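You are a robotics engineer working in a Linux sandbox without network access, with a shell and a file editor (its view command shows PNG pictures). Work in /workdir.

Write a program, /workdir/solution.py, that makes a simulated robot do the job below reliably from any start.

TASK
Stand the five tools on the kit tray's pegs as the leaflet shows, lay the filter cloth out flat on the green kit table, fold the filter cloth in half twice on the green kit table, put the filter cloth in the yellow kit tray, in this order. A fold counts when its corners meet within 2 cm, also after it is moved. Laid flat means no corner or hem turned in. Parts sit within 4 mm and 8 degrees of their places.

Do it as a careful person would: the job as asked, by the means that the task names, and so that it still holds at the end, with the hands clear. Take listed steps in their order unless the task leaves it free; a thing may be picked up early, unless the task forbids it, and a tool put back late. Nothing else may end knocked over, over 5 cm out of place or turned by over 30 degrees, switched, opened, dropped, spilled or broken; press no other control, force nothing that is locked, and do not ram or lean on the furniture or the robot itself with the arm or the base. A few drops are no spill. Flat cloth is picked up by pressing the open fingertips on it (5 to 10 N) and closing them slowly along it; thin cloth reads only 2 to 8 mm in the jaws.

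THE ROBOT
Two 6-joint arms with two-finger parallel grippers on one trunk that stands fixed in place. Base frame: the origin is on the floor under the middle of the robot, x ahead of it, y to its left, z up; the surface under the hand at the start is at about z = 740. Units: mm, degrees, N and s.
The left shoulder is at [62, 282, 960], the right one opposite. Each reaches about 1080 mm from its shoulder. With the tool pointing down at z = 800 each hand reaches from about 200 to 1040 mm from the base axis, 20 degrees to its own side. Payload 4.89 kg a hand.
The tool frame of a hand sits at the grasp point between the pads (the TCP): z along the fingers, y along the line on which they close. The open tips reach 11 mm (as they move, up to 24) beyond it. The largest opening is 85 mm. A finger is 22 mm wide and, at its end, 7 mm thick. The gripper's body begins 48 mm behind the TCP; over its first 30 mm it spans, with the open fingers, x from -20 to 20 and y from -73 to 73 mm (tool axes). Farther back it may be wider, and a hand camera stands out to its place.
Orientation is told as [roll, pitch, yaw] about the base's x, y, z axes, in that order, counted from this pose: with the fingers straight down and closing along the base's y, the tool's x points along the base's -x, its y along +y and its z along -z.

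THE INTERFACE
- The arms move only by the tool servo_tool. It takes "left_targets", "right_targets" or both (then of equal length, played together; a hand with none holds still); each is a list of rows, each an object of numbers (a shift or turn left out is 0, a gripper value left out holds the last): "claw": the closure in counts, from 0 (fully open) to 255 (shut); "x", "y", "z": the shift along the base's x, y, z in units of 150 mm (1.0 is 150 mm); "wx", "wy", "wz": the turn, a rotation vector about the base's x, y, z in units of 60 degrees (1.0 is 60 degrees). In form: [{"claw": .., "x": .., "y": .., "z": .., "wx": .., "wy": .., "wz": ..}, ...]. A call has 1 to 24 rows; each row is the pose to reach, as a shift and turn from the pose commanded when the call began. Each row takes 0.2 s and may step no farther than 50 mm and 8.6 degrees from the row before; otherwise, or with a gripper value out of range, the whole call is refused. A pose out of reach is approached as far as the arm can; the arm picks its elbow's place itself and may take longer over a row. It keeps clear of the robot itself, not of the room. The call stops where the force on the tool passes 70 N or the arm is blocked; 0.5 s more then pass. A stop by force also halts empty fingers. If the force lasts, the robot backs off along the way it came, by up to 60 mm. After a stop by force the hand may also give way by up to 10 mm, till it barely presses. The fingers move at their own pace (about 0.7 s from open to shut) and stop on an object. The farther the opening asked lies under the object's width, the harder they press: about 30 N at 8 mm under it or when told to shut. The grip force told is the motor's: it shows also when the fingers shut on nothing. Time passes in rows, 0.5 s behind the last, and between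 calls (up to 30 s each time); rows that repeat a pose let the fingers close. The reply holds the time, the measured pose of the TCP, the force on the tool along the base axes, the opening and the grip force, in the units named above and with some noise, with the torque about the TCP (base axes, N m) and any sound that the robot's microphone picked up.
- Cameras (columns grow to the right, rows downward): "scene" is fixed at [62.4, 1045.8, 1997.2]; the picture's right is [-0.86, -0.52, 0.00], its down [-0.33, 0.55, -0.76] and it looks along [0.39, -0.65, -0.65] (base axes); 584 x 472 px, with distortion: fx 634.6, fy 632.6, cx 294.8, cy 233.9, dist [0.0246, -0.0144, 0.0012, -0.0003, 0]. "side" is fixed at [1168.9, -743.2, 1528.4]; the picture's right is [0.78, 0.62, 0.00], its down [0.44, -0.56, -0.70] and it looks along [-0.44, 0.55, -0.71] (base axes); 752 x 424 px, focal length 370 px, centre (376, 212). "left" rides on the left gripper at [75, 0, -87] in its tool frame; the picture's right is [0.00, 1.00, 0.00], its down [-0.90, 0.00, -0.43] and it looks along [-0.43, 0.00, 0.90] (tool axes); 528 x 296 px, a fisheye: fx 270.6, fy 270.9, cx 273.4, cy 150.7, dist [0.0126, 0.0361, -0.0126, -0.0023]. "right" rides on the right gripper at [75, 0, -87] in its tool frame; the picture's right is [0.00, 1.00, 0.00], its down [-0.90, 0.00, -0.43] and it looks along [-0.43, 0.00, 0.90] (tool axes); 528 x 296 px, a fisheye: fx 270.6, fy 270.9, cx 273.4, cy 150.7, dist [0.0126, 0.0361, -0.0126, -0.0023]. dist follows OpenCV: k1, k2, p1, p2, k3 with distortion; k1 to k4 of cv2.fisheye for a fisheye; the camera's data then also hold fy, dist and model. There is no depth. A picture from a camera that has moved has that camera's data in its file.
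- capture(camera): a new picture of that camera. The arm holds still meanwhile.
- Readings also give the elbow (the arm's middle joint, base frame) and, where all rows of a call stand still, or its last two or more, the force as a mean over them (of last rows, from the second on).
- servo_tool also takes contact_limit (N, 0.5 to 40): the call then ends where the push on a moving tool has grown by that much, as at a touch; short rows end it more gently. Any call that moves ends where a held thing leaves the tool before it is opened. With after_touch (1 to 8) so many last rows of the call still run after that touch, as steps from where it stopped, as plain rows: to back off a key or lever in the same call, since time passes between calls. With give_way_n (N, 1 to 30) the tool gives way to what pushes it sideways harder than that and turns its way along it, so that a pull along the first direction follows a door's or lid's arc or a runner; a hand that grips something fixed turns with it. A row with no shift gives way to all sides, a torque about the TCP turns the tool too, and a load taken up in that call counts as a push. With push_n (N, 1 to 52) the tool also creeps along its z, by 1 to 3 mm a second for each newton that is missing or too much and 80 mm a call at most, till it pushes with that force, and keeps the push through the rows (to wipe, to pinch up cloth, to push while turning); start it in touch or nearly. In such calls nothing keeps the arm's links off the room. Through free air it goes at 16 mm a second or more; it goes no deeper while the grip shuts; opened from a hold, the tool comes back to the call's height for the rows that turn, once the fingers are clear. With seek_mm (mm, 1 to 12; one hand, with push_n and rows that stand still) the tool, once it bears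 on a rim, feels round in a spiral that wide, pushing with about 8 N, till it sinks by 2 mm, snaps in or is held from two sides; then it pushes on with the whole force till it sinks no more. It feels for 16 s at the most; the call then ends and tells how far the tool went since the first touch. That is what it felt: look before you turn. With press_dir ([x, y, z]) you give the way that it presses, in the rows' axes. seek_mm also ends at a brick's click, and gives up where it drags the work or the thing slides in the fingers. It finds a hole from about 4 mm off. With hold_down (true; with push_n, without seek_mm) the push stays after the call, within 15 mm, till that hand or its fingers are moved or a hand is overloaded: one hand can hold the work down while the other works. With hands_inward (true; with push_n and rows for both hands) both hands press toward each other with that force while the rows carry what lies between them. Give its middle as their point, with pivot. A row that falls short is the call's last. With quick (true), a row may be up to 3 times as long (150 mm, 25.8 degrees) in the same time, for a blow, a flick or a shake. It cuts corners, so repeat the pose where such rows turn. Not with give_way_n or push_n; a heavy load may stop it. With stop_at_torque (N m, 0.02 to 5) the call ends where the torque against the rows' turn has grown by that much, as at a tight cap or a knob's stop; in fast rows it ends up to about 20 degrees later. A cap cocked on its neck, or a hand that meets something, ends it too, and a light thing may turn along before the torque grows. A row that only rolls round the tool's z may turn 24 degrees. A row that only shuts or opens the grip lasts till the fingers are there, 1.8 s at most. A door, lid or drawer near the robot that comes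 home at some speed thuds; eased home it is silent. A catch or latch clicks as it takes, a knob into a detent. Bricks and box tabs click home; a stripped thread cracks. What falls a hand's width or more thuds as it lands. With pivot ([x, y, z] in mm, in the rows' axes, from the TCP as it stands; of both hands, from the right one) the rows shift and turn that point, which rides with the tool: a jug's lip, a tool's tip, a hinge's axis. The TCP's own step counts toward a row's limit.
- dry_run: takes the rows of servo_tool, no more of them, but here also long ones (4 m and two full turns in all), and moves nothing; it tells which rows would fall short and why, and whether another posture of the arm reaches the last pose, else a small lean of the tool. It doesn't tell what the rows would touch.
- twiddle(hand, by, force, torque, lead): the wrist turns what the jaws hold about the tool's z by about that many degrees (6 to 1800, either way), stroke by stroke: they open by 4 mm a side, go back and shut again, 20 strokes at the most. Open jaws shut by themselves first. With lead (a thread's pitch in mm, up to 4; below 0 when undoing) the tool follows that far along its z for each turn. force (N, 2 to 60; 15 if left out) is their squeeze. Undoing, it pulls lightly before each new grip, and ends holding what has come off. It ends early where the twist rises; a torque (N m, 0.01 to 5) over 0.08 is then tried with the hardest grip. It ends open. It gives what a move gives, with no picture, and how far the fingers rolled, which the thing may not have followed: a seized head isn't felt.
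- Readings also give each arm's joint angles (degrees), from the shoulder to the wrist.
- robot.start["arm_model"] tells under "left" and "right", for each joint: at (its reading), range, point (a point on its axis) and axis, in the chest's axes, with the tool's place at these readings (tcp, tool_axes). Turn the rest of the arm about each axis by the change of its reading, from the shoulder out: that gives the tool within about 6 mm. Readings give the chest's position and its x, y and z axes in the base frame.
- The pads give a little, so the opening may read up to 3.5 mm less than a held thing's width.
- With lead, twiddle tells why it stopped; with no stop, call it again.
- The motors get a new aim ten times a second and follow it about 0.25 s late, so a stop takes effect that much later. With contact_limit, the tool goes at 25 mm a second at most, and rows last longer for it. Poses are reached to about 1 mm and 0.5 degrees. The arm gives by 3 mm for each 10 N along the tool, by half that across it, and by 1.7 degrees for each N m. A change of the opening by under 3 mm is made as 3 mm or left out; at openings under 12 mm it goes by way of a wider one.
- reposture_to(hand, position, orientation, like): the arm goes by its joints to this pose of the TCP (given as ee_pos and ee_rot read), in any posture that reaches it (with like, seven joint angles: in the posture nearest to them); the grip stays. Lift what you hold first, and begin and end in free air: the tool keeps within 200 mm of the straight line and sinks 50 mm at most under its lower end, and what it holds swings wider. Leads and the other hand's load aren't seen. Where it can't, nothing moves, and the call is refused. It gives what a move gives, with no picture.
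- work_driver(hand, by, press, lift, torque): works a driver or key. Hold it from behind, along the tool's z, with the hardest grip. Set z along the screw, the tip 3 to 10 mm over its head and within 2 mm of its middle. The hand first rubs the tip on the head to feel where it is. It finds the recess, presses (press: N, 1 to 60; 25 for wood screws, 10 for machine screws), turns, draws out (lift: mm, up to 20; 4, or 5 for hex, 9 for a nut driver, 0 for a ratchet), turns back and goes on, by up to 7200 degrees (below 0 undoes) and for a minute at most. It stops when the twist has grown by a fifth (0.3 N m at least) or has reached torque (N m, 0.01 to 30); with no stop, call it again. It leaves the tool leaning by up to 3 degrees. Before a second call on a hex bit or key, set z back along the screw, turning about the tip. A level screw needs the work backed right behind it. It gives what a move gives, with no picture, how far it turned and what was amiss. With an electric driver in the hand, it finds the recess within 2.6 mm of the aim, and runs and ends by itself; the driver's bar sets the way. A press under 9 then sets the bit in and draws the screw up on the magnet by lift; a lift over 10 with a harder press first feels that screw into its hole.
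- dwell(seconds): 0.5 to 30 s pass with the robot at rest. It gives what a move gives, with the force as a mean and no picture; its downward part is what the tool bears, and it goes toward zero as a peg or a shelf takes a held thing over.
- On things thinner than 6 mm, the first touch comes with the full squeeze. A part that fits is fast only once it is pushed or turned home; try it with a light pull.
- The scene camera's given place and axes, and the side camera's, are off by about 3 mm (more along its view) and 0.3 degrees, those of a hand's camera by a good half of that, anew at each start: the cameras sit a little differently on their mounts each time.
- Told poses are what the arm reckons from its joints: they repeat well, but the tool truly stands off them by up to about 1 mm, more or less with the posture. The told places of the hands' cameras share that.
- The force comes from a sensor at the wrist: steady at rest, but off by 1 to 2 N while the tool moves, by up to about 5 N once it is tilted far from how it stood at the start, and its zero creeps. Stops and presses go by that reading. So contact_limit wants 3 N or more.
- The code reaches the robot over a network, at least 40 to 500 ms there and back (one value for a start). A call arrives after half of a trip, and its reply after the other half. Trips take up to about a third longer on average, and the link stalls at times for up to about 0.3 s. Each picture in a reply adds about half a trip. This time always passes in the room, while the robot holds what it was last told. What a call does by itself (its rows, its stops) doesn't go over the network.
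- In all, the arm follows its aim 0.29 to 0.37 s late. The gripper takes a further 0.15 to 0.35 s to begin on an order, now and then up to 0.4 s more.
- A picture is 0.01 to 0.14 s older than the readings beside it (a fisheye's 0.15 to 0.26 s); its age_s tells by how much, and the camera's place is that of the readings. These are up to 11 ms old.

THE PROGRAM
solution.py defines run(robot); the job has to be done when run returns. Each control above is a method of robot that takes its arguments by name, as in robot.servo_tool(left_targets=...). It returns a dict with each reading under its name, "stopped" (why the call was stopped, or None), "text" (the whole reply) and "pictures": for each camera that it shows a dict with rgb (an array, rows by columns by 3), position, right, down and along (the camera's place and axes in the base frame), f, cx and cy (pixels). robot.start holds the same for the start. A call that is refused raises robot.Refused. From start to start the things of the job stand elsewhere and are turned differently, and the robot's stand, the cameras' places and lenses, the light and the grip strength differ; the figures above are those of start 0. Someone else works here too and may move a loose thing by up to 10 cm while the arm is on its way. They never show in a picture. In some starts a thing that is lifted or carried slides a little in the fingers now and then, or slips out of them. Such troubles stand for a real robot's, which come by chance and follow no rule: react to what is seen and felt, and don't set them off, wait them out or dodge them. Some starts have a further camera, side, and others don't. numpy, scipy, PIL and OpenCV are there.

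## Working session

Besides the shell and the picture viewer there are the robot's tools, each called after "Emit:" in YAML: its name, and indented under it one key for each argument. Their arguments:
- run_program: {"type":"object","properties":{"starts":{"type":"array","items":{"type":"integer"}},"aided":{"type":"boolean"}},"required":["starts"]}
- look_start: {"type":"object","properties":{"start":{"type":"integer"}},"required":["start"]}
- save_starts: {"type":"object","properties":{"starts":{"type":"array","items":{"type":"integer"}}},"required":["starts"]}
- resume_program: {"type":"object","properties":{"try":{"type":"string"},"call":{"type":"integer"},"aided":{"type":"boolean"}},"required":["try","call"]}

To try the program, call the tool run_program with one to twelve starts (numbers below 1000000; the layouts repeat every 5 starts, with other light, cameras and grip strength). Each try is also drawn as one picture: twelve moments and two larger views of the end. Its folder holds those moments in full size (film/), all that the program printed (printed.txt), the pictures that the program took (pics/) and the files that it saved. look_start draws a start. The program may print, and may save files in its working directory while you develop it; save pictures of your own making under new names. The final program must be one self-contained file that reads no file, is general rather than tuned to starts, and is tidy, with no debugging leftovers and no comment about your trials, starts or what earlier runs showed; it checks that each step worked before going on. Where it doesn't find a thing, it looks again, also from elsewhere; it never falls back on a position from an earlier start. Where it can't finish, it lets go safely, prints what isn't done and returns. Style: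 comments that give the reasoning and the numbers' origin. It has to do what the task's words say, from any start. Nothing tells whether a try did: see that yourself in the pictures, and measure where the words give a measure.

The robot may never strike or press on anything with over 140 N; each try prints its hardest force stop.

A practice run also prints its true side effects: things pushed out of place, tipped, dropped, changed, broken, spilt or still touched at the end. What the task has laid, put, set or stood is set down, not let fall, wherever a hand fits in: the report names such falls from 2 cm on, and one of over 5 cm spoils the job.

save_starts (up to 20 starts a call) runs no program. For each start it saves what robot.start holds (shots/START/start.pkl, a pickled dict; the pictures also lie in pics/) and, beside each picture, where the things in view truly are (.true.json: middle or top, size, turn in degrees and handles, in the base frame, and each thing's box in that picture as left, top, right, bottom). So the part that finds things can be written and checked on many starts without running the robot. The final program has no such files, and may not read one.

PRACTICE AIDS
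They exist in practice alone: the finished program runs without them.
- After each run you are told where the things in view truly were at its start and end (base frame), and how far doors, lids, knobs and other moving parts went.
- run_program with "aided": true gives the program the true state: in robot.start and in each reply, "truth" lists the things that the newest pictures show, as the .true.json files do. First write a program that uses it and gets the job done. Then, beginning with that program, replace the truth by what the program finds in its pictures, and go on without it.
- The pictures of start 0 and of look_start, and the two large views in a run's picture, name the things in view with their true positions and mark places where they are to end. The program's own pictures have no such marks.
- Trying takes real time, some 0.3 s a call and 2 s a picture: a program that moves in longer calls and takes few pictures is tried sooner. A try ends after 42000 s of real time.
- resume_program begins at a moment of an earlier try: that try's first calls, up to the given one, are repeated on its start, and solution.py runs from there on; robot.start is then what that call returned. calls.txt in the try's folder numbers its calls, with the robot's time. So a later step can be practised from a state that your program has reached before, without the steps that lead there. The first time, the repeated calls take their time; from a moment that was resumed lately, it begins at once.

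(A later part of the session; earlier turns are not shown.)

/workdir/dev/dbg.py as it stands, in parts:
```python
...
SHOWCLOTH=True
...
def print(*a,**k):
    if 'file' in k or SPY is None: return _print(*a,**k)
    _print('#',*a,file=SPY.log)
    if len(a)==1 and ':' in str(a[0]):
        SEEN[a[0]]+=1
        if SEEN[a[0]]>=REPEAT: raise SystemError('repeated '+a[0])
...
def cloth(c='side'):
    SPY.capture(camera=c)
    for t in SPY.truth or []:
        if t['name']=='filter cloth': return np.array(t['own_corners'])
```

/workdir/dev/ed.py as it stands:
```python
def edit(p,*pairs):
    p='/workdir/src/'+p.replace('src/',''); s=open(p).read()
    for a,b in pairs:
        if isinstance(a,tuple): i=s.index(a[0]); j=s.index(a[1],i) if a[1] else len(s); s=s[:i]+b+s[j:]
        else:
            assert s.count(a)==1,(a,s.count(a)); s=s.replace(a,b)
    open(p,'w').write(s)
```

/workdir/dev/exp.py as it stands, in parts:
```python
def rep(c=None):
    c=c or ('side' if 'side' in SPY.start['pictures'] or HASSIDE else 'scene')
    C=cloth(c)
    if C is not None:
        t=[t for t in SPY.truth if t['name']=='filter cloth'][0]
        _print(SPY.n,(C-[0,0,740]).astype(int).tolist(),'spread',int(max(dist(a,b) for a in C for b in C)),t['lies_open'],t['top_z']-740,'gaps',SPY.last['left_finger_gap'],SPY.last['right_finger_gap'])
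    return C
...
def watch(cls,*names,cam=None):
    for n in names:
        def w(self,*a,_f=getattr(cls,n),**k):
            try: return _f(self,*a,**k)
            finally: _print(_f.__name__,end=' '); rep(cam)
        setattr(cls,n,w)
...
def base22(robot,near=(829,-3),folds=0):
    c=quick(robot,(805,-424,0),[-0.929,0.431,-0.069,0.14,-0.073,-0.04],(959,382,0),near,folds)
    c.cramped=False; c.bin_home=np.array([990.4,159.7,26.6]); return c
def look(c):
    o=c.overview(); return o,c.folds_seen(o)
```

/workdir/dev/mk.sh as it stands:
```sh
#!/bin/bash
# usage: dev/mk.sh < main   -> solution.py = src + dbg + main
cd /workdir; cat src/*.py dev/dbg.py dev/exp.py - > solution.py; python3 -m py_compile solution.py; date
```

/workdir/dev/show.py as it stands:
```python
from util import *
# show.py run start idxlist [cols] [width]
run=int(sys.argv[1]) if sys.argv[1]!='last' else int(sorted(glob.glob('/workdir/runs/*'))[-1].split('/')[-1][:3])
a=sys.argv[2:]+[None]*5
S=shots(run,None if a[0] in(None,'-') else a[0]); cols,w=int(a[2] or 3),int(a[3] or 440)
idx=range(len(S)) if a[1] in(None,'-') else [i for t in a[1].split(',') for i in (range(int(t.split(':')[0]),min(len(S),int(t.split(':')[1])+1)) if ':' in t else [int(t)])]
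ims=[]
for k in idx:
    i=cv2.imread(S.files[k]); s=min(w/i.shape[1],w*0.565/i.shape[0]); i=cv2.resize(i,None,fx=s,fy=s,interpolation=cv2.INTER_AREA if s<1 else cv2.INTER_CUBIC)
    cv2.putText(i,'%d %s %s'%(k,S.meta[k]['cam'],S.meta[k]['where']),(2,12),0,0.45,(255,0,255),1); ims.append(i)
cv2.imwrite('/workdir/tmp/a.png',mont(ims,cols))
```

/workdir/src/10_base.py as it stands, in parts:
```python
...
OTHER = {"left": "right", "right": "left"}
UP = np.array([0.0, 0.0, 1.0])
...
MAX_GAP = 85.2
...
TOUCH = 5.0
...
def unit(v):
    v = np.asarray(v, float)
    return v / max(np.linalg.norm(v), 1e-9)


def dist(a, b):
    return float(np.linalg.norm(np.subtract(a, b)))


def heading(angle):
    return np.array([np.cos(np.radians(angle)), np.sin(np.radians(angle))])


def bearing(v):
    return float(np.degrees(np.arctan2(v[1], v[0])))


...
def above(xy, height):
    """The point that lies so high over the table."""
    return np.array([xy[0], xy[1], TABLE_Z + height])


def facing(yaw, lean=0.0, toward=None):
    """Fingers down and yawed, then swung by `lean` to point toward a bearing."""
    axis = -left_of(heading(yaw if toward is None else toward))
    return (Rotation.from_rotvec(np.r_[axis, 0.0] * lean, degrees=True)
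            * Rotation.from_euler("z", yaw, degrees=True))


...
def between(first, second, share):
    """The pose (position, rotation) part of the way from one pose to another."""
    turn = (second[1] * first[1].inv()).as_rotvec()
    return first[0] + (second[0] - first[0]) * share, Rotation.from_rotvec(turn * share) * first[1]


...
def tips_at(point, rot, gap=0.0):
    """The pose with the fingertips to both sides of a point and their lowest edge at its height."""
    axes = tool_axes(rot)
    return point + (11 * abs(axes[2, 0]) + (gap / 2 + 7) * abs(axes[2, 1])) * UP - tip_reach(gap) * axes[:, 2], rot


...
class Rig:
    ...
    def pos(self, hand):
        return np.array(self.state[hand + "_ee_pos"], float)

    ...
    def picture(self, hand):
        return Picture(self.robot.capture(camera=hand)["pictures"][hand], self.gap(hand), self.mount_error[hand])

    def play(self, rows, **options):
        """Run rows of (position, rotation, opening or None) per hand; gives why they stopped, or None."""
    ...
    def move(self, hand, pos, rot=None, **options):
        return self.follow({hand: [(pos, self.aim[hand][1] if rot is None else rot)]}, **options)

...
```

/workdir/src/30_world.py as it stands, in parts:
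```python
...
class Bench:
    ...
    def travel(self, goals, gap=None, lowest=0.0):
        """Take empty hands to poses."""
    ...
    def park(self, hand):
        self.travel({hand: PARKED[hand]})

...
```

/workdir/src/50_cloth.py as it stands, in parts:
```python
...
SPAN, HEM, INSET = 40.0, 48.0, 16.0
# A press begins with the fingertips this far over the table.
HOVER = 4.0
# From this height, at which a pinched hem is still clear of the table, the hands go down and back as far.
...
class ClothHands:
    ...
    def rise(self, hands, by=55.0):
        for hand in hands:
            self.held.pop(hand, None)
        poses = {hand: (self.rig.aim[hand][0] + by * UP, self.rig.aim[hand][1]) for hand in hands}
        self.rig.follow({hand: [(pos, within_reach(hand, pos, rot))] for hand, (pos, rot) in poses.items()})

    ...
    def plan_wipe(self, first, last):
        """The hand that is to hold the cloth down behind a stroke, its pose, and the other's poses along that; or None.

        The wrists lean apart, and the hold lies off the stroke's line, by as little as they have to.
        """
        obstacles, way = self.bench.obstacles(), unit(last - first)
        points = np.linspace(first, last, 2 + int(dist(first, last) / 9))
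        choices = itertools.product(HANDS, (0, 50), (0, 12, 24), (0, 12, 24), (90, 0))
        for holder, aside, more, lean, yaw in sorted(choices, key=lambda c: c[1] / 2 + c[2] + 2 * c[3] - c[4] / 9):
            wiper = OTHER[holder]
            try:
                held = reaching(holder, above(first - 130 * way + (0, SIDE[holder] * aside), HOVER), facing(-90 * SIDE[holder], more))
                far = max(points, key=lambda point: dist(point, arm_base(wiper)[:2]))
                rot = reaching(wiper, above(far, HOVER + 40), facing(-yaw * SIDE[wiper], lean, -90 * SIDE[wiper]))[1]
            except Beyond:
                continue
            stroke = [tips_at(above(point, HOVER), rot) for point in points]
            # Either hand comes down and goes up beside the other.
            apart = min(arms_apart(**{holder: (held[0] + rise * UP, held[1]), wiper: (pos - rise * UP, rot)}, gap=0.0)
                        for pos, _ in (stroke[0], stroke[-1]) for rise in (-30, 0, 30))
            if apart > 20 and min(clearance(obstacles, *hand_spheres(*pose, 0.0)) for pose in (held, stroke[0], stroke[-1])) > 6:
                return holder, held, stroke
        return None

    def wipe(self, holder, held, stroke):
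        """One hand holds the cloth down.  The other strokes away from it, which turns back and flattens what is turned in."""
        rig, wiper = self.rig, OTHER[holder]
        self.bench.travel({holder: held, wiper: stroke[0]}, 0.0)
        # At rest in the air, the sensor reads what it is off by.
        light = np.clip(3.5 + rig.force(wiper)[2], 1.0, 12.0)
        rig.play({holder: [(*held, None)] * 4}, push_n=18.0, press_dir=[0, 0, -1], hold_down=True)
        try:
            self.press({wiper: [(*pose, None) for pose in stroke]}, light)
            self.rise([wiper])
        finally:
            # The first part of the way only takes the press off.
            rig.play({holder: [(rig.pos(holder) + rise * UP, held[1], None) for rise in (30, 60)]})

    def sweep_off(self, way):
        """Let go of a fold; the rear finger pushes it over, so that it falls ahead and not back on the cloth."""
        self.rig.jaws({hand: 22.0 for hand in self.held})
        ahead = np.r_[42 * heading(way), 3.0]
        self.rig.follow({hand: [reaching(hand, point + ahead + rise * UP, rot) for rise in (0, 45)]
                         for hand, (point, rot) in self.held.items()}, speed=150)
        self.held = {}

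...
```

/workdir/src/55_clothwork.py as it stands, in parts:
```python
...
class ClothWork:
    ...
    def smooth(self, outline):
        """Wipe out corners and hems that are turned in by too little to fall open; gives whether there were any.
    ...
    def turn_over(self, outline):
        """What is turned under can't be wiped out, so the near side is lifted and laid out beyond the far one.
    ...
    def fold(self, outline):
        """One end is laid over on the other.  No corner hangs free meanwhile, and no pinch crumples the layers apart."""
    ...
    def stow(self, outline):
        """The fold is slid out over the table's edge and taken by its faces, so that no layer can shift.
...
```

View /workdir/tmp/a.png

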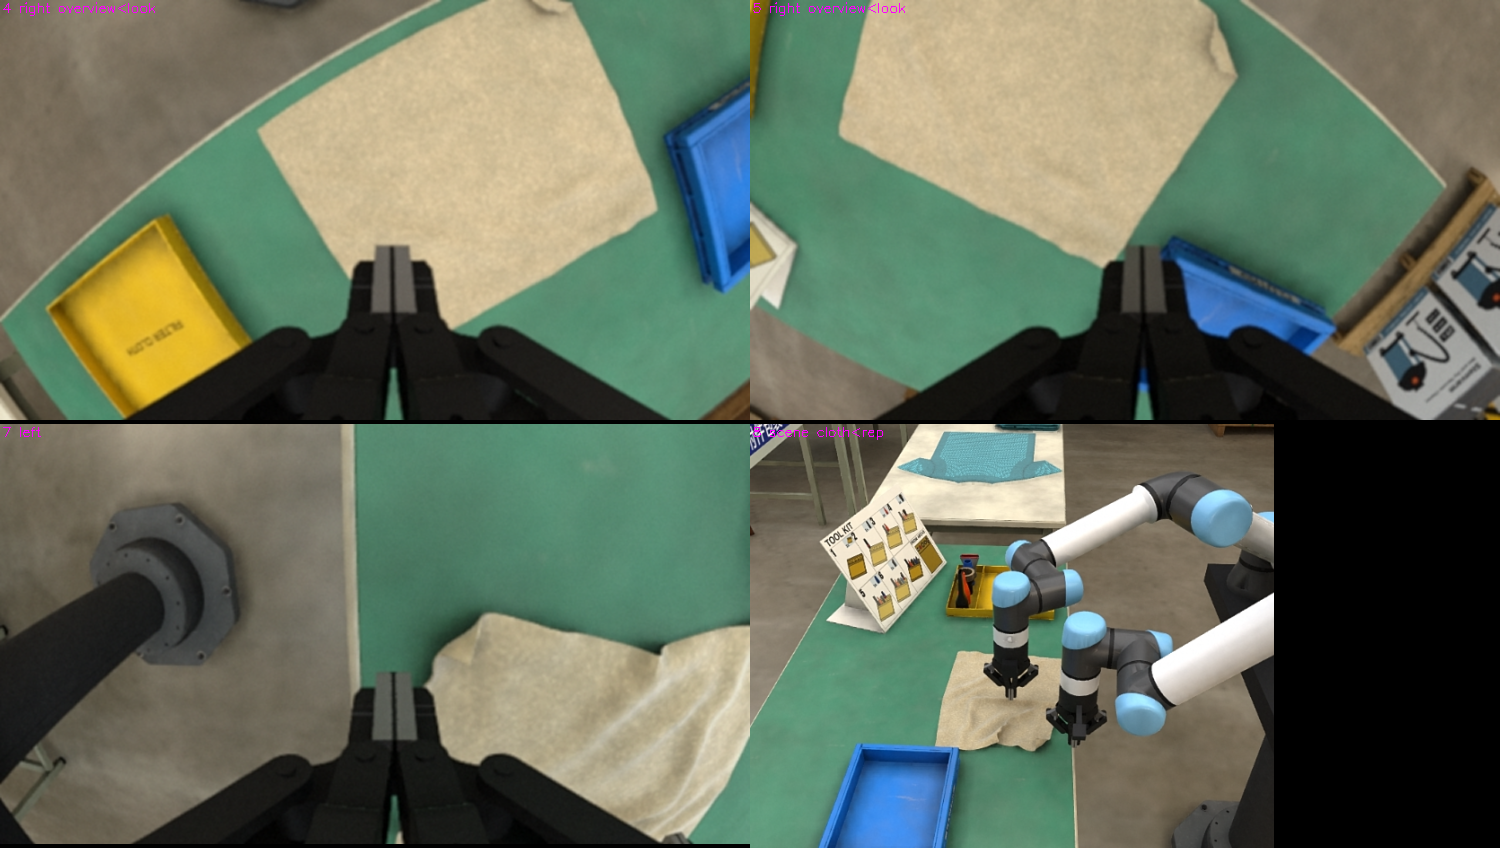

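```bash
cd /workdir; for r in 047 048 049; do echo == $r; cat runs/${r}_*/log.txt | sed 's/ F\[\([^]]*\)\]/ F\1/g' | grep -v -E "^[0-9]+ t[0-9/]+ (overview|rise|park|jaws|closeup)" | cut -c1-170 | head -42; done; ls runs/048*/; tail -40 runs/048*/solution.py 2>/dev/null
```

```text
== 047
1 PIC 0 scene cloth<rep [[965,119,1],[712,188,10],[629,-54,3],[905,-135,5]] 0.85 20.0
2 t434/11 low L [697.7,213.7,30.8] [0,-32,119] F0,0,0 g85.1/0 R [599.9,-520.4,249.8] [0,0,0] F0,0,0 g85.1/0
3 PIC 1 left low [[965,119,1],[712,188,10],[629,-54,3],[905,-135,5]] 0.85 20.0
4 t437/23 low L [737.3,202.6,31.8] [0,-32,29] F1,0,-1 g85.1/0
5 PIC 2 left low [[965,119,1],[712,188,10],[629,-54,3],[905,-135,5]] 0.85 20.0
6 t441/35 low L [726.2,162.7,30.9] [0,-32,-61] F-1,1,0 g85.1/0
7 PIC 3 left low [[965,119,1],[712,188,10],[629,-54,3],[905,-135,5]] 0.85 20.0
8 t445/48  L [727.7,160.0,28.2] [0,0,29] F-2,0,1 g0.0/27
9 t447/67  L [709.1,193.0,27.0] [0,0,29] F0,0,-1 g0.0/27
10 PIC 4 scene cloth<rep [[973,128,1],[703,205,9],[622,-39,3],[898,-124,4]] 0.87 11.0
11 PIC 5 left  [[973,128,1],[703,205,9],[622,-39,3],[898,-124,4]] 0.87 11.0
12 t449/93  L [710.0,193.6,25.6] [0,0,29] F0,-1,6 g0.0/26
13 PIC 6 scene cloth<rep [[973,128,1],[704,205,9],[622,-39,3],[898,-124,4]] 0.87 11.0
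15 PIC 7 scene cloth<rep [[973,128,1],[705,204,9],[622,-39,3],[898,-124,4]] 0.87 11.0
16 t452/112 low L [730.8,218.0,31.5] [0,-32,29] F1,0,-1 g84.7/0
17 PIC 8 left low [[973,128,1],[705,204,9],[622,-39,3],[898,-124,4]] 0.87 11.0
== 048
1 PIC 0 scene cloth<rep [[965,119,1],[712,188,10],[629,-54,3],[905,-135,5]] 0.85 20.0
2 t433/16 wipe L [716.6,178.8,30.4] [0,0,-61] F0,0,0 g0.0/24 R [599.5,-520.3,249.8] [0,0,0] F0,0,0 g0.0/27
3 t436/45 unpinch<wipe L [734.5,188.9,24.2] [0,0,-61] F-1,0,4 g40.3/0
5 PIC 1 scene cloth<rep [[986,112,1],[743,207,8],[630,-22,3],[896,-136,4]] 0.86 17.0
6 t439/57 low L [757.2,181.3,31.5] [0,-32,-61] F-1,1,1 g85.1/0
7 PIC 2 left low [[986,112,1],[743,207,8],[630,-22,3],[896,-136,4]] 0.86 17.0
8 t442/75  L [754.7,184.5,28.2] [0,0,29] F0,0,0 g0.0/23
9 t446/100 hold R [888.1,3.6,46.1] [1,-2,0] F0,0,0 g39.9/0 right hand out of reach, approached as far as the arm can: row 15 (row 15: joint 3 at its end (1 is at the shou
10 t447/103 hold R [887.9,3.4,42.7] [1,-1,0] F0,0,0 g39.9/0 right hand out of reach, approached as far as the arm can: row 1 (row 1: joint 3 at its end (1 is at the shoul
11 t450/121  L [726.4,237.1,26.1] [0,0,29] F0,0,0 g0.0/24
12 PIC 3 scene cloth<rep [[987,111,1],[735,219,9],[629,-22,3],[896,-136,4]] 0.86 17.0
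13 PIC 4 left  [[987,111,1],[735,219,9],[629,-22,3],[896,-136,4]] 0.86 17.0
15 t452/135 unhold R [887.8,3.1,29.5] [1,-1,0] F0,0,0 g39.9/0 right hand out of reach, approached as far as the arm can: row 1 (row 1: joint 3 at its end (1 is at the sho
16 PIC 5 scene cloth<rep [[987,111,1],[735,219,9],[629,-22,3],[896,-136,4]] 0.86 17.0
17 t456/147 low L [748.5,192.9,31.5] [0,-32,-61] F-1,2,-1 g85.1/0
18 PIC 6 left low [[987,111,1],[735,219,9],[629,-22,3],[896,-136,4]] 0.86 17.0
19 t459/162  L [734.3,218.3,25.9] [0,0,29] F0,0,0 g25.5/0
20 t461/172 hold R [880.5,16.8,45.8] [1,-1,0] F0,0,0 g39.9/0 right hand out of reach, approached as far as the arm can: row 4 (row 4: joint 3 at its end (1 is at the shou
21 t462/180 hold R [880.2,15.9,40.6] [0,-1,0] F0,0,0 g39.9/0 right hand out of reach, approached as far as the arm can: row 1 (row 1: joint 3 at its end (1 is at the shou
23 PIC 7 scene cloth<rep [[994,114,1],[735,220,11],[627,-15,3],[892,-129,4]] 0.87 11.0
24 PIC 8 left  [[994,114,1],[735,220,11],[627,-15,3],[892,-129,4]] 0.87 11.0
25 t466/229  L [720.1,244.9,49.0] [0,0,29] F0,0,0 g1.1/32
26 PIC 9 scene cloth<rep [[983,146,1],[721,246,34],[619,8,3],[887,-100,4]] 0.87 34.0
27 PIC 10 left  [[983,146,1],[721,246,34],[619,8,3],[887,-100,4]] 0.87 34.0
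28 t467/242  L [720.3,244.8,28.2] [0,0,29] F-1,0,0 g1.1/33
31 t471/271 unhold R [879.9,15.7,28.9] [0,-1,0] F0,0,0 g39.9/0 right hand out of reach, approached as far as the arm can: row 1 (row 1: joint 3 at its end (1 is at the sh
32 PIC 11 scene cloth<rep [[983,146,1],[718,246,11],[619,8,3],[887,-100,4]] 0.87 11.0
33 t474/285 low L [731.7,219.6,31.2] [0,-32,-61] F-1,1,0 g84.7/0
34 PIC 12 left low [[983,146,1],[718,246,11],[619,8,3],[887,-100,4]] 0.87 11.0
35 t478/300  L [727.9,228.1,67.0] [0,0,29] F0,0,0 g39.9/0
36 t479/304 pinch L [729.6,225.2,29.5] [0,0,29] F0,0,0 g39.9/0
37 t482/323 pinch L [740.0,207.6,25.3] [0,0,29] F-2,1,8 g2.3/28
38 PIC 13 scene cloth<rep [[982,150,1],[738,213,0],[618,13,3],[885,-95,4]] 0.83 11.0
39 PIC 14 left  [[982,150,1],[738,213,0],[618,13,3],[885,-95,4]] 0.83 11.0
40 t485/345 unpinch L [724.9,231.2,21.0] [0,0,29] F0,-1,4 g55.9/0
42 PIC 15 scene cloth<rep [[982,151,1],[714,255,4],[618,13,3],[885,-95,4]] 0.87 11.0
43 t489/358 low L [727.7,229.0,30.6] [0,-32,-61] F0,2,-1 g85.1/0
44 PIC 16 left low [[982,151,1],[714,255,4],[618,13,3],[885,-95,4]] 0.87 11.0
== 049
2 PIC 0 right overview<advance [[965,119,1],[712,188,10],[629,-54,3],[905,-135,5]] 0.85 20.0
4 PIC 1 right overview<advance [[965,119,1],[712,188,10],[629,-54,3],[905,-135,5]] 0.85 20.0
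# folds 0 excess [-43.3  -2.5] fill 0.993 flaws [647, 64, 92, 803] [798.1  12.8  74.3]
# plans (580, [616, -97], [898, -174], -1, 180, 293.0) (1388, [708, 201], [970, 121], 1, 0, None) (1468, [705, 202], [616, -97], -1, 180, None) (1795, [966, 131], [616, -
5 t440/22 take_corners<relay L [637.7,-83.7,71.4] [0,0,-15] F0,0,0 g85.1/0 R [885.5,-152.4,71.0] [0,0,-14] F0,0,0 g85.1/0
6 PIC 2 left take_corners<relay [[965,119,1],[712,188,10],[629,-54,3],[905,-135,5]] 0.85 20.0
# left corner [616.  -97.3] -150 62 -> [613.5 -96.3] -150 63
7 PIC 3 right take_corners<relay [[965,119,1],[712,188,10],[629,-54,3],[905,-135,5]] 0.85 20.0
# right corner [ 898.9 -174.4] -59 91 -> [ 898.6 -175.7] -58 53
8 t443/32 pinch<take_corners L [636.2,-73.6,29.1] [0,0,-15] F0,0,0 g40.3/0 R [889.8,-145.4,29.8] [0,0,-14] F-1,0,0 g40.3/0
9 t446/50 pinch<take_corners L [642.0,-54.8,26.2] [-1,0,-15] F0,-2,8 g8.0/5 R [895.0,-126.1,26.4] [0,0,-14] F-1,-2,7 g5.7/25
10 t451/76 lead<lay_open L [703.8,106.1,346.2] [0,0,-90] F-1,0,0 g4.6/33 R [703.5,-157.2,345.4] [0,0,-88] F0,0,-1 g4.9/22
11 t454/93 lead<touch_down L [1019.4,109.5,352.6] [39,-12,-94] F0,0,-2 g4.2/33 R [1020.5,-162.4,353.0] [35,8,-86] F1,1,0 g4.6/21
12 t457/116 lead<touch_down L [678.2,104.7,57.0] [0,0,-90] F0,0,-1 g4.2/32 R [677.8,-159.0,57.4] [0,0,-88] F0,1,0 g4.6/20
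13 t459/124 lead<settle L [711.7,104.7,29.1] [0,0,-90] F-1,-1,3 g4.2/32 R [711.9,-158.4,29.3] [0,0,-88] F-1,1,3 g4.6/21
14 t462/145 unpinch<settle L [650.3,104.1,25.0] [0,0,-90] F0,0,2 g44.5/1 R [649.7,-159.7,24.6] [0,0,-88] F0,0,2 g44.8/0
18 PIC 4 right overview<advance [[873,-175,1],[865,109,10],[648,118,7],[656,-171,3]] 0.73 19.0
20 PIC 5 right overview<advance [[873,-175,1],[865,109,10],[648,118,7],[656,-171,3]] 0.73 19.0
# folds 0 excess [-58. -35.] fill 1.000 flaws [126, 74, 142, 334] [748. -26.  90.]
# draw in [51.  0.] {'left': array([842.,  84.]), 'right': array([ 844., -138.])}
21 t476/174 slide<draw_in L [842.1,83.7,33.0] [0,0,-90] F0,1,0 g0.0/26 R [844.0,-138.2,33.3] [0,0,-90] F-1,0,0 g0.0/25
22 t478/184 slide<draw_in L [893.1,82.6,25.4] [0,0,-90] F-2,0,5 g0.0/26 R [895.4,-138.5,25.2] [0,0,-90] F-2,0,5 g0.0/25
26 PIC 6 right overview<advance [[913,-176,1],[909,107,10],[690,119,5],[695,-169,3]] 0.72 22.0
28 PIC 7 right overview<advance [[913,-176,1],[909,107,10],[690,119,5],[695,-169,3]] 0.72 22.0
# folds 0 excess [-59.5 -37. ] fill 1.005 flaws [180, 44, 178, 332] [790.6 -28.   89.3]
# plans (669, [918, 116], [918, -177], 1, 0, 293.0) (1071, [660, 125], [661, -171], -1, 180, 293.0) (1462, [659, 125], [919, 115], 1, 0, None) (1552, [919, 115], [659, 12
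29 t493/215 take_corners<relay L [901.4,100.2,73.6] [0,-12,-90] F-1,0,0 g85.1/0 R [901.2,-163.8,75.5] [0,28,-91] F0,0,-1 g85.1/0
30 PIC 8 right take_corners<relay [[913,-176,1],[909,107,10],[690,119,5],[695,-169,3]] 0.72 22.0
# right corner [ 918.5 -177.1] -45 186 -> [ 916.8 -179.1] -45 80
31 PIC 9 left take_corners<relay [[913,-176,1],[909,107,10],[690,119,5],[695,-169,3]] 0.72 22.0
# left corner [919.  116.5] 44 306 -> [921. 113.] 44 298
32 t495/224 pinch<take_corners L [890.7,104.5,31.2] [0,-12,-90] F-1,1,-1 g40.3/0 R [888.5,-172.7,32.1] [0,28,-90] F0,-1,0 g40.3/0
33 t498/239 pinch<take_corners L [871.8,105.1,26.8] [1,-12,-90] F1,0,6 g2.3/28 R [870.5,-172.8,27.9] [0,28,-90] F2,-1,6 g4.2/7
34 t501/258 lead<lay_open L [702.5,109.9,346.7] [-1,-12,-90] F-1,1,0 g2.3/27 R [702.0,-169.7,348.4] [0,28,-90] F1,0,-1 g1.5/33
35 t505/295 lead<lay_open L [874.5,110.7,60.6] [0,-12,-89] F-1,0,0 g2.3/28 R [875.1,-168.4,60.0] [0,28,-90] F0,-1,0 g1.5/33
36 t506/309 lead<settle L [840.5,109.8,30.9] [0,-12,-89] F0,0,0 g2.3/27 R [841.3,-169.1,30.9] [0,28,-90] F1,-1,0 g1.5/33
37 t514/363 unpinch<settle L [902.6,110.6,25.0] [0,-12,-89] F-1,0,3 g44.5/1 R [903.0,-169.0,25.1] [0,28,-90] F0,-1,5 g44.5/1
41 PIC 10 right overview<advance [[928,-177,1],[920,105,1],[583,106,4],[600,-187,9]] 0.98 17.0
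43 PIC 11 right overview<advance [[928,-177,1],[920,105,1],[583,106,4],[600,-187,9]] 0.98 17.0
# folds 0 excess [-19.2  -1.2] fill 0.977 flaws [892, 199, 34, 102] [768.8 -29.8   2.2]
# draw in [36.5  0. ] {'left': array([888.,  82.]), 'right': array([ 900., -132.])}
44 t528/397 slide<draw_in L [887.6,81.9,34.4] [4,-2,-90] F0,1,-1 g0.0/24 R [899.1,-131.6,34.6] [2,1,-90] F0,0,0 g0.0/26
calls.txt
film.png
log.txt
meta.pkl
printed.txt
solution.py
def quick(robot,tray,mount,bin,near,folds):
    rig,b=setup(robot,tray,mount,False); b.bin.place=np.array(bin,float); b.front=599.
    b.top=(GRID[...,0]>603)&(GRID[...,1]>-736)&(GRID[...,1]<536)
    for t in b.tools: t.place=np.r_[b.peg(t),ToolWork(b).wanted_yaw(t)]
    c=ClothWork(b); c.near=np.array(near,float); c.in_bin=False; c.folds=folds; return c
def snap(rig,side=False):
    for h in HANDS: rig.picture(h)
    if side: rep()
def base42(robot,near=(750,-36),folds=0):
    c=quick(robot,(805,-424,0),[1.278,1.222,0.779,0.156,-0.056,-0.017],(959,379,0),near,folds)
    c.cramped=False; c.bin_home=np.array([1068.4,120.1,-13.8]); return c
def closeup(c,p,yaws=(0,90,-90),hand=None,h=35):
    p=np.array(p[:2],float); hand=hand or ('left' if p[1]>-40 else 'right')
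    for yaw in yaws:
        pos=above(p+35*heading(yaw),h+15); c.bench.travel_alone(hand,pos,within_reach(hand,pos,facing(yaw))); c.rig.picture(hand)
LIMIT=1200
def run(robot):
    c=base42(robot,(790,20)); rig,b,H=c.rig,c.bench,c.hands
    out=heading(119)
    def low(name):
        C=rep(); k=C[1][:2]; _print(name,C[1],'side',dist(C[0],C[1]))
        b.travel({'left':tips_at(above(k-35*out,16),facing(-61,32),MAX_GAP)},MAX_GAP); rig.picture('left')
        if C[1][2]<745: raise SystemExit
        return k,C
    C=rep(); k=C[1][:2]
    H.wipe('left',k-10*out,29,facing(-61),40.0); k,C=low('spread')
    rot=facing(29)
    def hold():
        spot=k-250*heading(126); pose=tips_at(above(spot,12),facing(0),40); b.travel({'right':pose},40.0)
        rig.play({'right':[(*pose,None)]*5},push_n=7.0,press_dir=[0,0,-1],hold_down=True)
    def unhold():
        rig.play({'right':[(rig.pos('right')+r*UP,facing(0),None) for r in (30,60)]})
    b.travel({'left':tips_at(above(k-25*out,4),rot)},0.0); hold()
    rig.move('left',*tips_at(above(k+35*out,2.5),rot),speed=30,contact_limit=5); rep(); rig.picture('left')
    H.rise(['left']); unhold(); k,C=low('held sweep')
    b.travel({'left':tips_at(above(k,2),rot,26)},26.0); hold(); rig.jaws({'left':0.0}); rep(); rig.picture('left')
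    rig.move('left',*tips_at(above(k+30*out,25),rot),speed=20,contact_limit=5); rep(); rig.picture('left')
    rig.move('left',*tips_at(above(rig.tips('left'),4),rot)); H.release('left'); unhold(); k,C=low('tip pull')
    b.travel({'left':tips_at(above(k-20*out,45),rot,SPAN)},SPAN)
    H.pinch({'left':k-44*out},{'left':rot},{'left':119}); rep(); rig.picture('left'); H.unpinch(56); k,C=low('pinch')
```

```bash
cd /workdir
cd dev; python3 - <<'E'
from ed import edit
edit('50_cloth.py',(('    def wipe(self','    def sweep_off'),'''    def wipe(self, holder, held, stroke):
        """One hand holds the cloth down.  The other skims over it, which turns back and flattens what is turned in.

        Fingertips that bear on the cloth would not slide on it, but stretch it.
        """
        rig, wiper = self.rig, OTHER[holder]
        self.bench.travel({holder: held, wiper: stroke[0]}, 0.0)
        rig.play({holder: [(*held, None)] * 4}, push_n=14.0, press_dir=[0, 0, -1], hold_down=True)
        try:
            rig.move(wiper, *stroke[1], speed=25, contact_limit=TOUCH)
            self.rise([wiper])
        finally:
            # The first part of the way only takes the press off.
            rig.play({holder: [(rig.pos(holder) + rise * UP, held[1], None) for rise in (30, 60)]})

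'''),
('''        points = np.linspace(first, last, 2 + int(dist(first, last) / 9))
''',''),
('far = max(points, key','far = max(first, last, key'),
('stroke = [tips_at(above(point, HOVER), rot) for point in points]','stroke = [tips_at(above(point, SKIM), rot) for point in (first, last)]'),
('for pos, _ in (stroke[0], stroke[-1]) for','for pos, _ in stroke for'),
('(held, stroke[0], stroke[-1])','(held, *stroke)'),
('''# A press begins with the fingertips this far over the table.
HOVER = 4.0''','''# A press begins with the fingertips this far over the table; a wipe just clears the cloth, which is 1.4 mm thick.
HOVER, SKIM = 4.0, 2.8'''))
E
cd ..; dev/mk.sh <<'E'
LIMIT=1500
def ear():
    C=rep(); i=int(np.argmin(np.linalg.norm(C[:,:2]-(600,220),axis=1))); k=(C[i-1]+C[(i+1)%4]-C[(i+2)%4])
    print('ear inward %.0f z %.0f'%(dist(k[:2],C[i,:2]),C[i,2]-740)); return C[i],k[:2],bearing(k[:2]-C[(i+2)%4,:2])
def run(robot):
    c=base22(robot); H=c.hands; rig=c.rig
    o,ok=look(c); c.turn_over(o); o,ok=look(c); c.smooth(o); t,k,way=ear(); rig.picture('left')
    o,ok=look(c)
    if t[2]>753:
        H.wipe(*H.plan_wipe(k-60*heading(135),k+8*heading(135))); t,k,way=ear()
    if t[2]>753: return
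    watch(ClothHands,'slide','take_edge','lead','sweep_off')
    o,ok=look(c); c.fold(o)
    o,ok=look(c); c.fold(o)
    o,ok=look(c); c.stow(o)
    o,ok=look(c)
E
```

```text
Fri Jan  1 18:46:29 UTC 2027
```

Emit:
resume_program:
  try: "053_start22"
  call: 310
  aided: true

```text
start 22: the program ran to its end; ended at 785 s after 41 calls; force stops 0; side effects: wk bin was pushed out of place; picture: runs/060_start22/film.png
truly, at the start (base frame, mm): crevice tool middle [762.0, 348.0, 807.0], turned -93.0 degrees; blower cone middle [653.0, 300.0, 792.0], turned -72.0 degrees; dusting brush middle [761.0, 243.0, 778.0], turned -100.0 degrees; stepped adaptor middle [681.0, 186.0, 781.0], turned -104.0 degrees; upholstery tool middle [722.0, 104.0, 777.0], turned -66.0 degrees; filter cloth middle [941.0, 236.0, 777.0], its own corners [[895.0, 232.0, 764.0], [898.0, 140.0, 768.0], [1014.0, 299.0, 787.0], [921.0, 351.0, 744.0]], 18% lying open; green kit table top [965.0, -100.0, 740.0], turned -90.0 degrees; yellow kit tray top [762.0, -425.0, 744.0], turned -90.0 degrees; kit tray middle [805.0, -425.0, 755.0], turned -90.0 degrees
truly, at the end (base frame, mm): crevice tool middle [918.0, -324.0, 811.0], turned -90.0 degrees; blower cone middle [917.0, -368.0, 796.0], turned -48.0 degrees; dusting brush middle [917.0, -423.0, 782.0], turned -53.0 degrees; stepped adaptor middle [917.0, -477.0, 785.0], turned -89.0 degrees; upholstery tool middle [917.0, -522.0, 781.0], turned -88.0 degrees; filter cloth middle [775.0, 31.0, 742.0], its own corners [[922.0, 207.0, 741.0], [667.0, 188.0, 766.0], [624.0, -140.0, 741.0], [913.0, -145.0, 741.0]], 95% lying open; green kit table top [965.0, -100.0, 740.0], turned -90.0 degrees; yellow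 kit tray top [762.0, -424.0, 744.0], turned -90.0 degrees; cloth bin middle [958.0, 378.0, 762.0], turned -90.0 degrees
30 [[917, 208, 2], [652, 190, 25], [625, -142, 1], [914, -146, 1]] spread 455 0.96 25.0 gaps 0.0 0.0
41 [[922, 207, 1], [667, 188, 26], [624, -140, 1], [913, -145, 1]] spread 457 0.95 26.0 gaps 0.0 0.0
```

```bash
cd /workdir; sed -n '22,$p' runs/060*/log.txt | grep -v -E "^[0-9]+ t[0-9/]+ (overview|rise|park|jaws)" | cut -c1-200
```

```text
20 t746/101 sweep_off<turn_over L [939.8,187.8,84.1] [0,-8,-90] F[0,-1,-1] g21.4/0 R [938.8,-137.0,84.8] [-2,-8,90] F[0,-1,0] g21.4/0
22 PIC 4 right overview<look [[927,200,1],[664,172,4],[630,-153,1],[918,-150,1]] 0.97 15.0
24 PIC 5 right overview<look [[927,200,1],[664,172,4],[630,-153,1],[918,-150,1]] 0.97 15.0
# folds 0 excess [2.5 4.8] fill 0.986 flaws [2463, 81, 70, 97] [772.1  23.7  89.9]
# wipe [623.5 201.1] 144 35 right
25 t757/114 wipe<smooth L [698.4,146.2,26.2] [0,0,-90] F[0,0,-1] g0.0/30 R [803.0,70.4,27.1] [0,0,90] F[0,-1,1] g0.0/30
26 t759/118 wipe<smooth R [803.9,70.9,25.4] [0,0,90] F[0,0,14] g0.0/30
27 t763/134 wipe<smooth L [620.5,203.0,26.0] [0,0,-90] F[0,-1,-1] g0.0/30
29 t766/140 wipe<smooth R [803.3,70.7,77.3] [0,0,90] F[1,0,0] g0.0/30
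30 PIC 6 scene cloth<rep [[917,208,2],[652,190,25],[625,-142,1],[914,-146,1]] 0.96 25.0
# ear inward 33 z 25
31 PIC 7 left  [[917,208,2],[652,190,25],[625,-142,1],[914,-146,1]] 0.96 25.0
33 PIC 8 right overview<look [[917,208,2],[652,190,25],[625,-142,1],[914,-146,1]] 0.96 25.0
35 PIC 9 right overview<look [[917,208,2],[652,190,25],[625,-142,1],[914,-146,1]] 0.96 25.0
# folds 0 excess [-3.7 -0.4] fill 1.002 flaws [212, 85, 97, 99] [771.7  27.5  89. ]
36 t778/155 wipe L [670.9,168.6,26.1] [0,0,-90] F[0,0,0] g0.0/30 R [762.7,77.0,28.9] [0,0,90] F[0,-1,1] g0.0/30
37 t779/161 wipe R [763.6,77.5,25.6] [0,0,90] F[-1,-2,14] g0.0/30
38 t782/173 wipe L [622.6,217.5,26.5] [0,0,-90] F[0,0,0] g0.0/30
40 t785/179 wipe R [762.3,77.4,78.4] [0,0,90] F[1,0,0] g0.0/30
41 PIC 10 scene cloth<rep [[922,207,1],[667,188,26],[624,-140,1],[913,-145,1]] 0.95 26.0
# ear inward 42 z 26
```

```bash
cd /workdir/dev; python3 show.py 60 22 7,8,9,10 2 750
```

```text
(no output)
```

View /workdir/tmp/a.png

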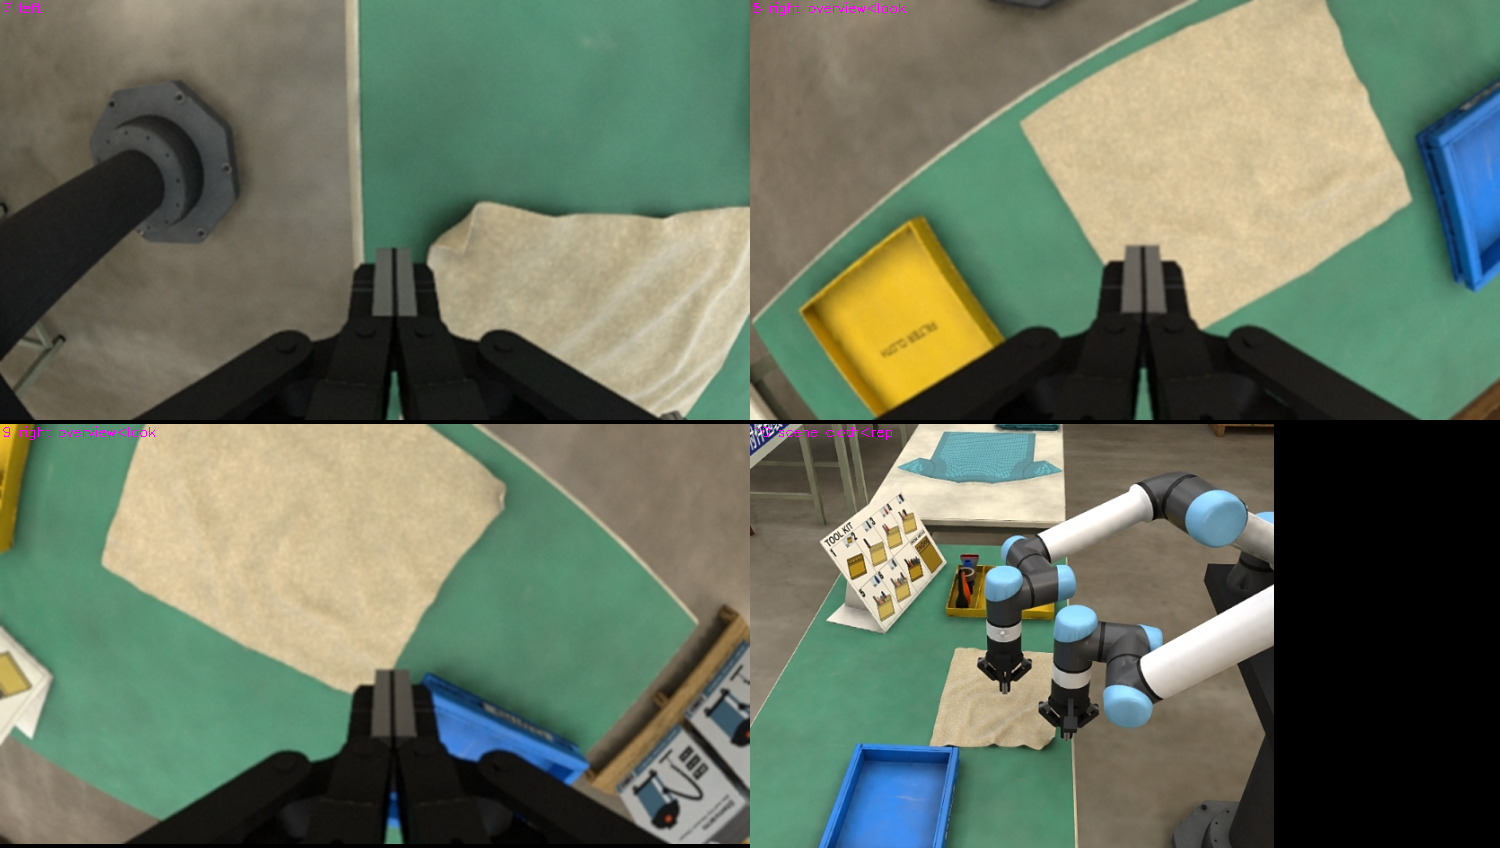

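```bash
cd /workdir; cat >> dev/exp.py <<'E'
def ear(at=(600,220),note=''):
    C=cloth('scene'); i=int(np.argmin(np.linalg.norm(C[:,:2]-at,axis=1))); k=(C[i-1]+C[(i+1)%4]-C[(i+2)%4])
    print(note,'ear',C[i]-[0,0,740],'inward %.0f'%(dist(k[:2],C[i,:2])),'home',k[:2]); return C[i],k[:2]
def lows(c,k,yaws,hand='left'):
    for y in yaws:
        c.bench.travel({hand:tips_at(above(k[:2]+30*heading(y),22),facing(y,30),MAX_GAP)},MAX_GAP); c.rig.picture(hand)
E
dev/mk.sh <<'E'
LIMIT=1500; SHOWCLOTH=False
def run(robot):
    c=base22(robot); H=c.hands; rig=c.rig; b=c.bench
    o,ok=look(c); c.turn_over(o); b.park('right'); t,k=ear(); out=unit(k-t[:2]); way=bearing(out)
    lows(c,t,(-45,45,-135))
    holder,held,stroke=H.plan_wipe(t[:2]-20*out,k+10*out)
    stroke=[tips_at(above(p,SKIM),facing(way-180-90)) for p in (t[:2]-20*out,k+10*out)]
    b.travel({holder:held,'left':stroke[0]},0.0)
    rig.play({holder: [(*held, None)] * 4}, push_n=14.0, press_dir=[0, 0, -1], hold_down=True)
    for s in np.linspace(0.25,1,7):
        rig.move('left',*between(*stroke,s),speed=25); ear()
    H.rise(['left']); t,k=ear()
    rig.play({holder: [(rig.pos(holder) + rise * UP, held[1], None) for rise in (30, 60)]}); b.park('right')
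    lows(c,t,(-45,45,-135,0,-90,100))
E
```

```text
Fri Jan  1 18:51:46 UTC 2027
```

Emit:
resume_program:
  try: "053_start22"
  call: 310
  aided: true

```text
start 22: the program ran to its end; ended at 817 s after 63 calls; force stops 0; side effects: wk bin was pushed out of place; picture: runs/061_start22/film.png
truly, at the start (base frame, mm): crevice tool middle [762.0, 348.0, 807.0], turned -93.0 degrees; blower cone middle [653.0, 300.0, 792.0], turned -72.0 degrees; dusting brush middle [761.0, 243.0, 778.0], turned -100.0 degrees; stepped adaptor middle [681.0, 186.0, 781.0], turned -104.0 degrees; upholstery tool middle [722.0, 104.0, 777.0], turned -66.0 degrees; filter cloth middle [941.0, 236.0, 777.0], its own corners [[895.0, 232.0, 764.0], [898.0, 140.0, 768.0], [1014.0, 299.0, 787.0], [921.0, 351.0, 744.0]], 18% lying open; green kit table top [965.0, -100.0, 740.0], turned -90.0 degrees; yellow kit tray top [762.0, -425.0, 744.0], turned -90.0 degrees; kit tray middle [805.0, -425.0, 755.0], turned -90.0 degrees
truly, at the end (base frame, mm): crevice tool middle [918.0, -324.0, 811.0], turned -90.0 degrees; blower cone middle [917.0, -368.0, 796.0], turned -48.0 degrees; dusting brush middle [917.0, -423.0, 782.0], turned -53.0 degrees; stepped adaptor middle [917.0, -477.0, 785.0], turned -89.0 degrees; upholstery tool middle [917.0, -522.0, 781.0], turned -88.0 degrees; filter cloth middle [771.0, 31.0, 742.0], its own corners [[914.0, 210.0, 742.0], [648.0, 190.0, 765.0], [622.0, -141.0, 741.0], [913.0, -145.0, 741.0]], 96% lying open; green kit table top [965.0, -100.0, 740.0], turned -90.0 degrees; yellow kit tray top [762.0, -424.0, 744.0], turned -90.0 degrees; kit tray middle [804.0, -424.0, 755.0], turned -90.0 degrees; cloth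 bin middle [958.0, 378.0, 762.0], turned -90.0 degrees
```

```bash
cd /workdir; sed -n '22,$p' runs/061*/log.txt | grep -v -E "^[0-9]+ t[0-9/]+ (overview|rise|park|jaws|lows)|PIC.*scene" | cut -c1-200; cat dev/zoom.py
```

```text
20 t747/98 sweep_off<turn_over L [938.7,187.2,85.9] [0,-8,-90] F[0,0,-1] g22.1/0 R [938.4,-136.5,84.4] [-2,-9,90] F[0,0,0] g22.1/0
#  ear [663. 172.   5.] inward 38 home [633. 196.]
24 PIC 5 left lows
26 PIC 6 left lows
29 PIC 7 left lows
30 t769/118  L [679.0,159.5,26.8] [0,0,-129] F[0,0,0] g0.0/27 R [779.4,79.1,26.5] [0,0,90] F[1,0,0] g0.0/29
31 t770/125  R [780.4,79.6,25.4] [-1,0,90] F[0,0,14] g0.0/29
32 t772/133  L [665.1,170.4,26.9] [0,0,-129] F[0,0,0] g0.0/28
#  ear [654. 178.   9.] inward 28 home [634. 197.]
34 t773/139  L [658.0,175.4,26.1] [0,0,-129] F[0,0,0] g0.0/27
#  ear [648. 182.   9.] inward 21 home [634. 197.]
36 t774/145  L [651.9,181.2,26.9] [0,0,-129] F[0,0,-1] g0.0/28
#  ear [646. 186.   7.] inward 16 home [634. 197.]
38 t776/152  L [645.3,186.1,27.2] [0,0,-129] F[0,-1,-1] g0.0/28
#  ear [640. 190.   8.] inward 11 home [633. 199.]
40 t777/158  L [638.5,191.3,26.8] [0,0,-129] F[1,0,0] g0.0/28
#  ear [633. 196.   7.] inward 17 home [624. 211.]
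42 t779/164  L [631.4,197.1,26.4] [0,0,-129] F[0,-1,0] g0.0/28
#  ear [626. 204.   1.] inward 10 home [623. 214.]
44 t780/169  L [625.1,202.1,26.6] [0,0,-129] F[0,0,0] g0.0/28
#  ear [627. 205.   2.] inward 10 home [623. 214.]
#  ear [648. 190.  25.] inward 35 home [623. 214.]
48 t783/179  R [779.5,78.9,77.1] [0,0,90] F[1,0,0] g0.0/29
51 PIC 16 left lows
53 PIC 17 left lows
56 PIC 18 left lows
58 PIC 19 left lows
60 PIC 20 left lows
63 PIC 21 left lows
from util import *
# zoom.py run[/start] idx:x0,y0,x1,y1 ...
r=sys.argv[1].split('/'); S=shots(int(r[0]),r[1] if len(r)>1 else None); ims=[]
for a in sys.argv[2:]:
    k,b=a.split(':'); x0,y0,x1,y1=map(int,b.split(',')); i=cv2.imread(S.files[int(k)])[y0:y1,x0:x1]; s=min(500/i.shape[1],375/i.shape[0])
    i=cv2.resize(i,None,fx=s,fy=s,interpolation=cv2.INTER_CUBIC); o=np.zeros((375,500,3),np.uint8); o[:i.shape[0],:i.shape[1]]=i[:375,:500]; ims.append(o)
cv2.imwrite('/workdir/tmp/a.png',mont(ims,3))
```

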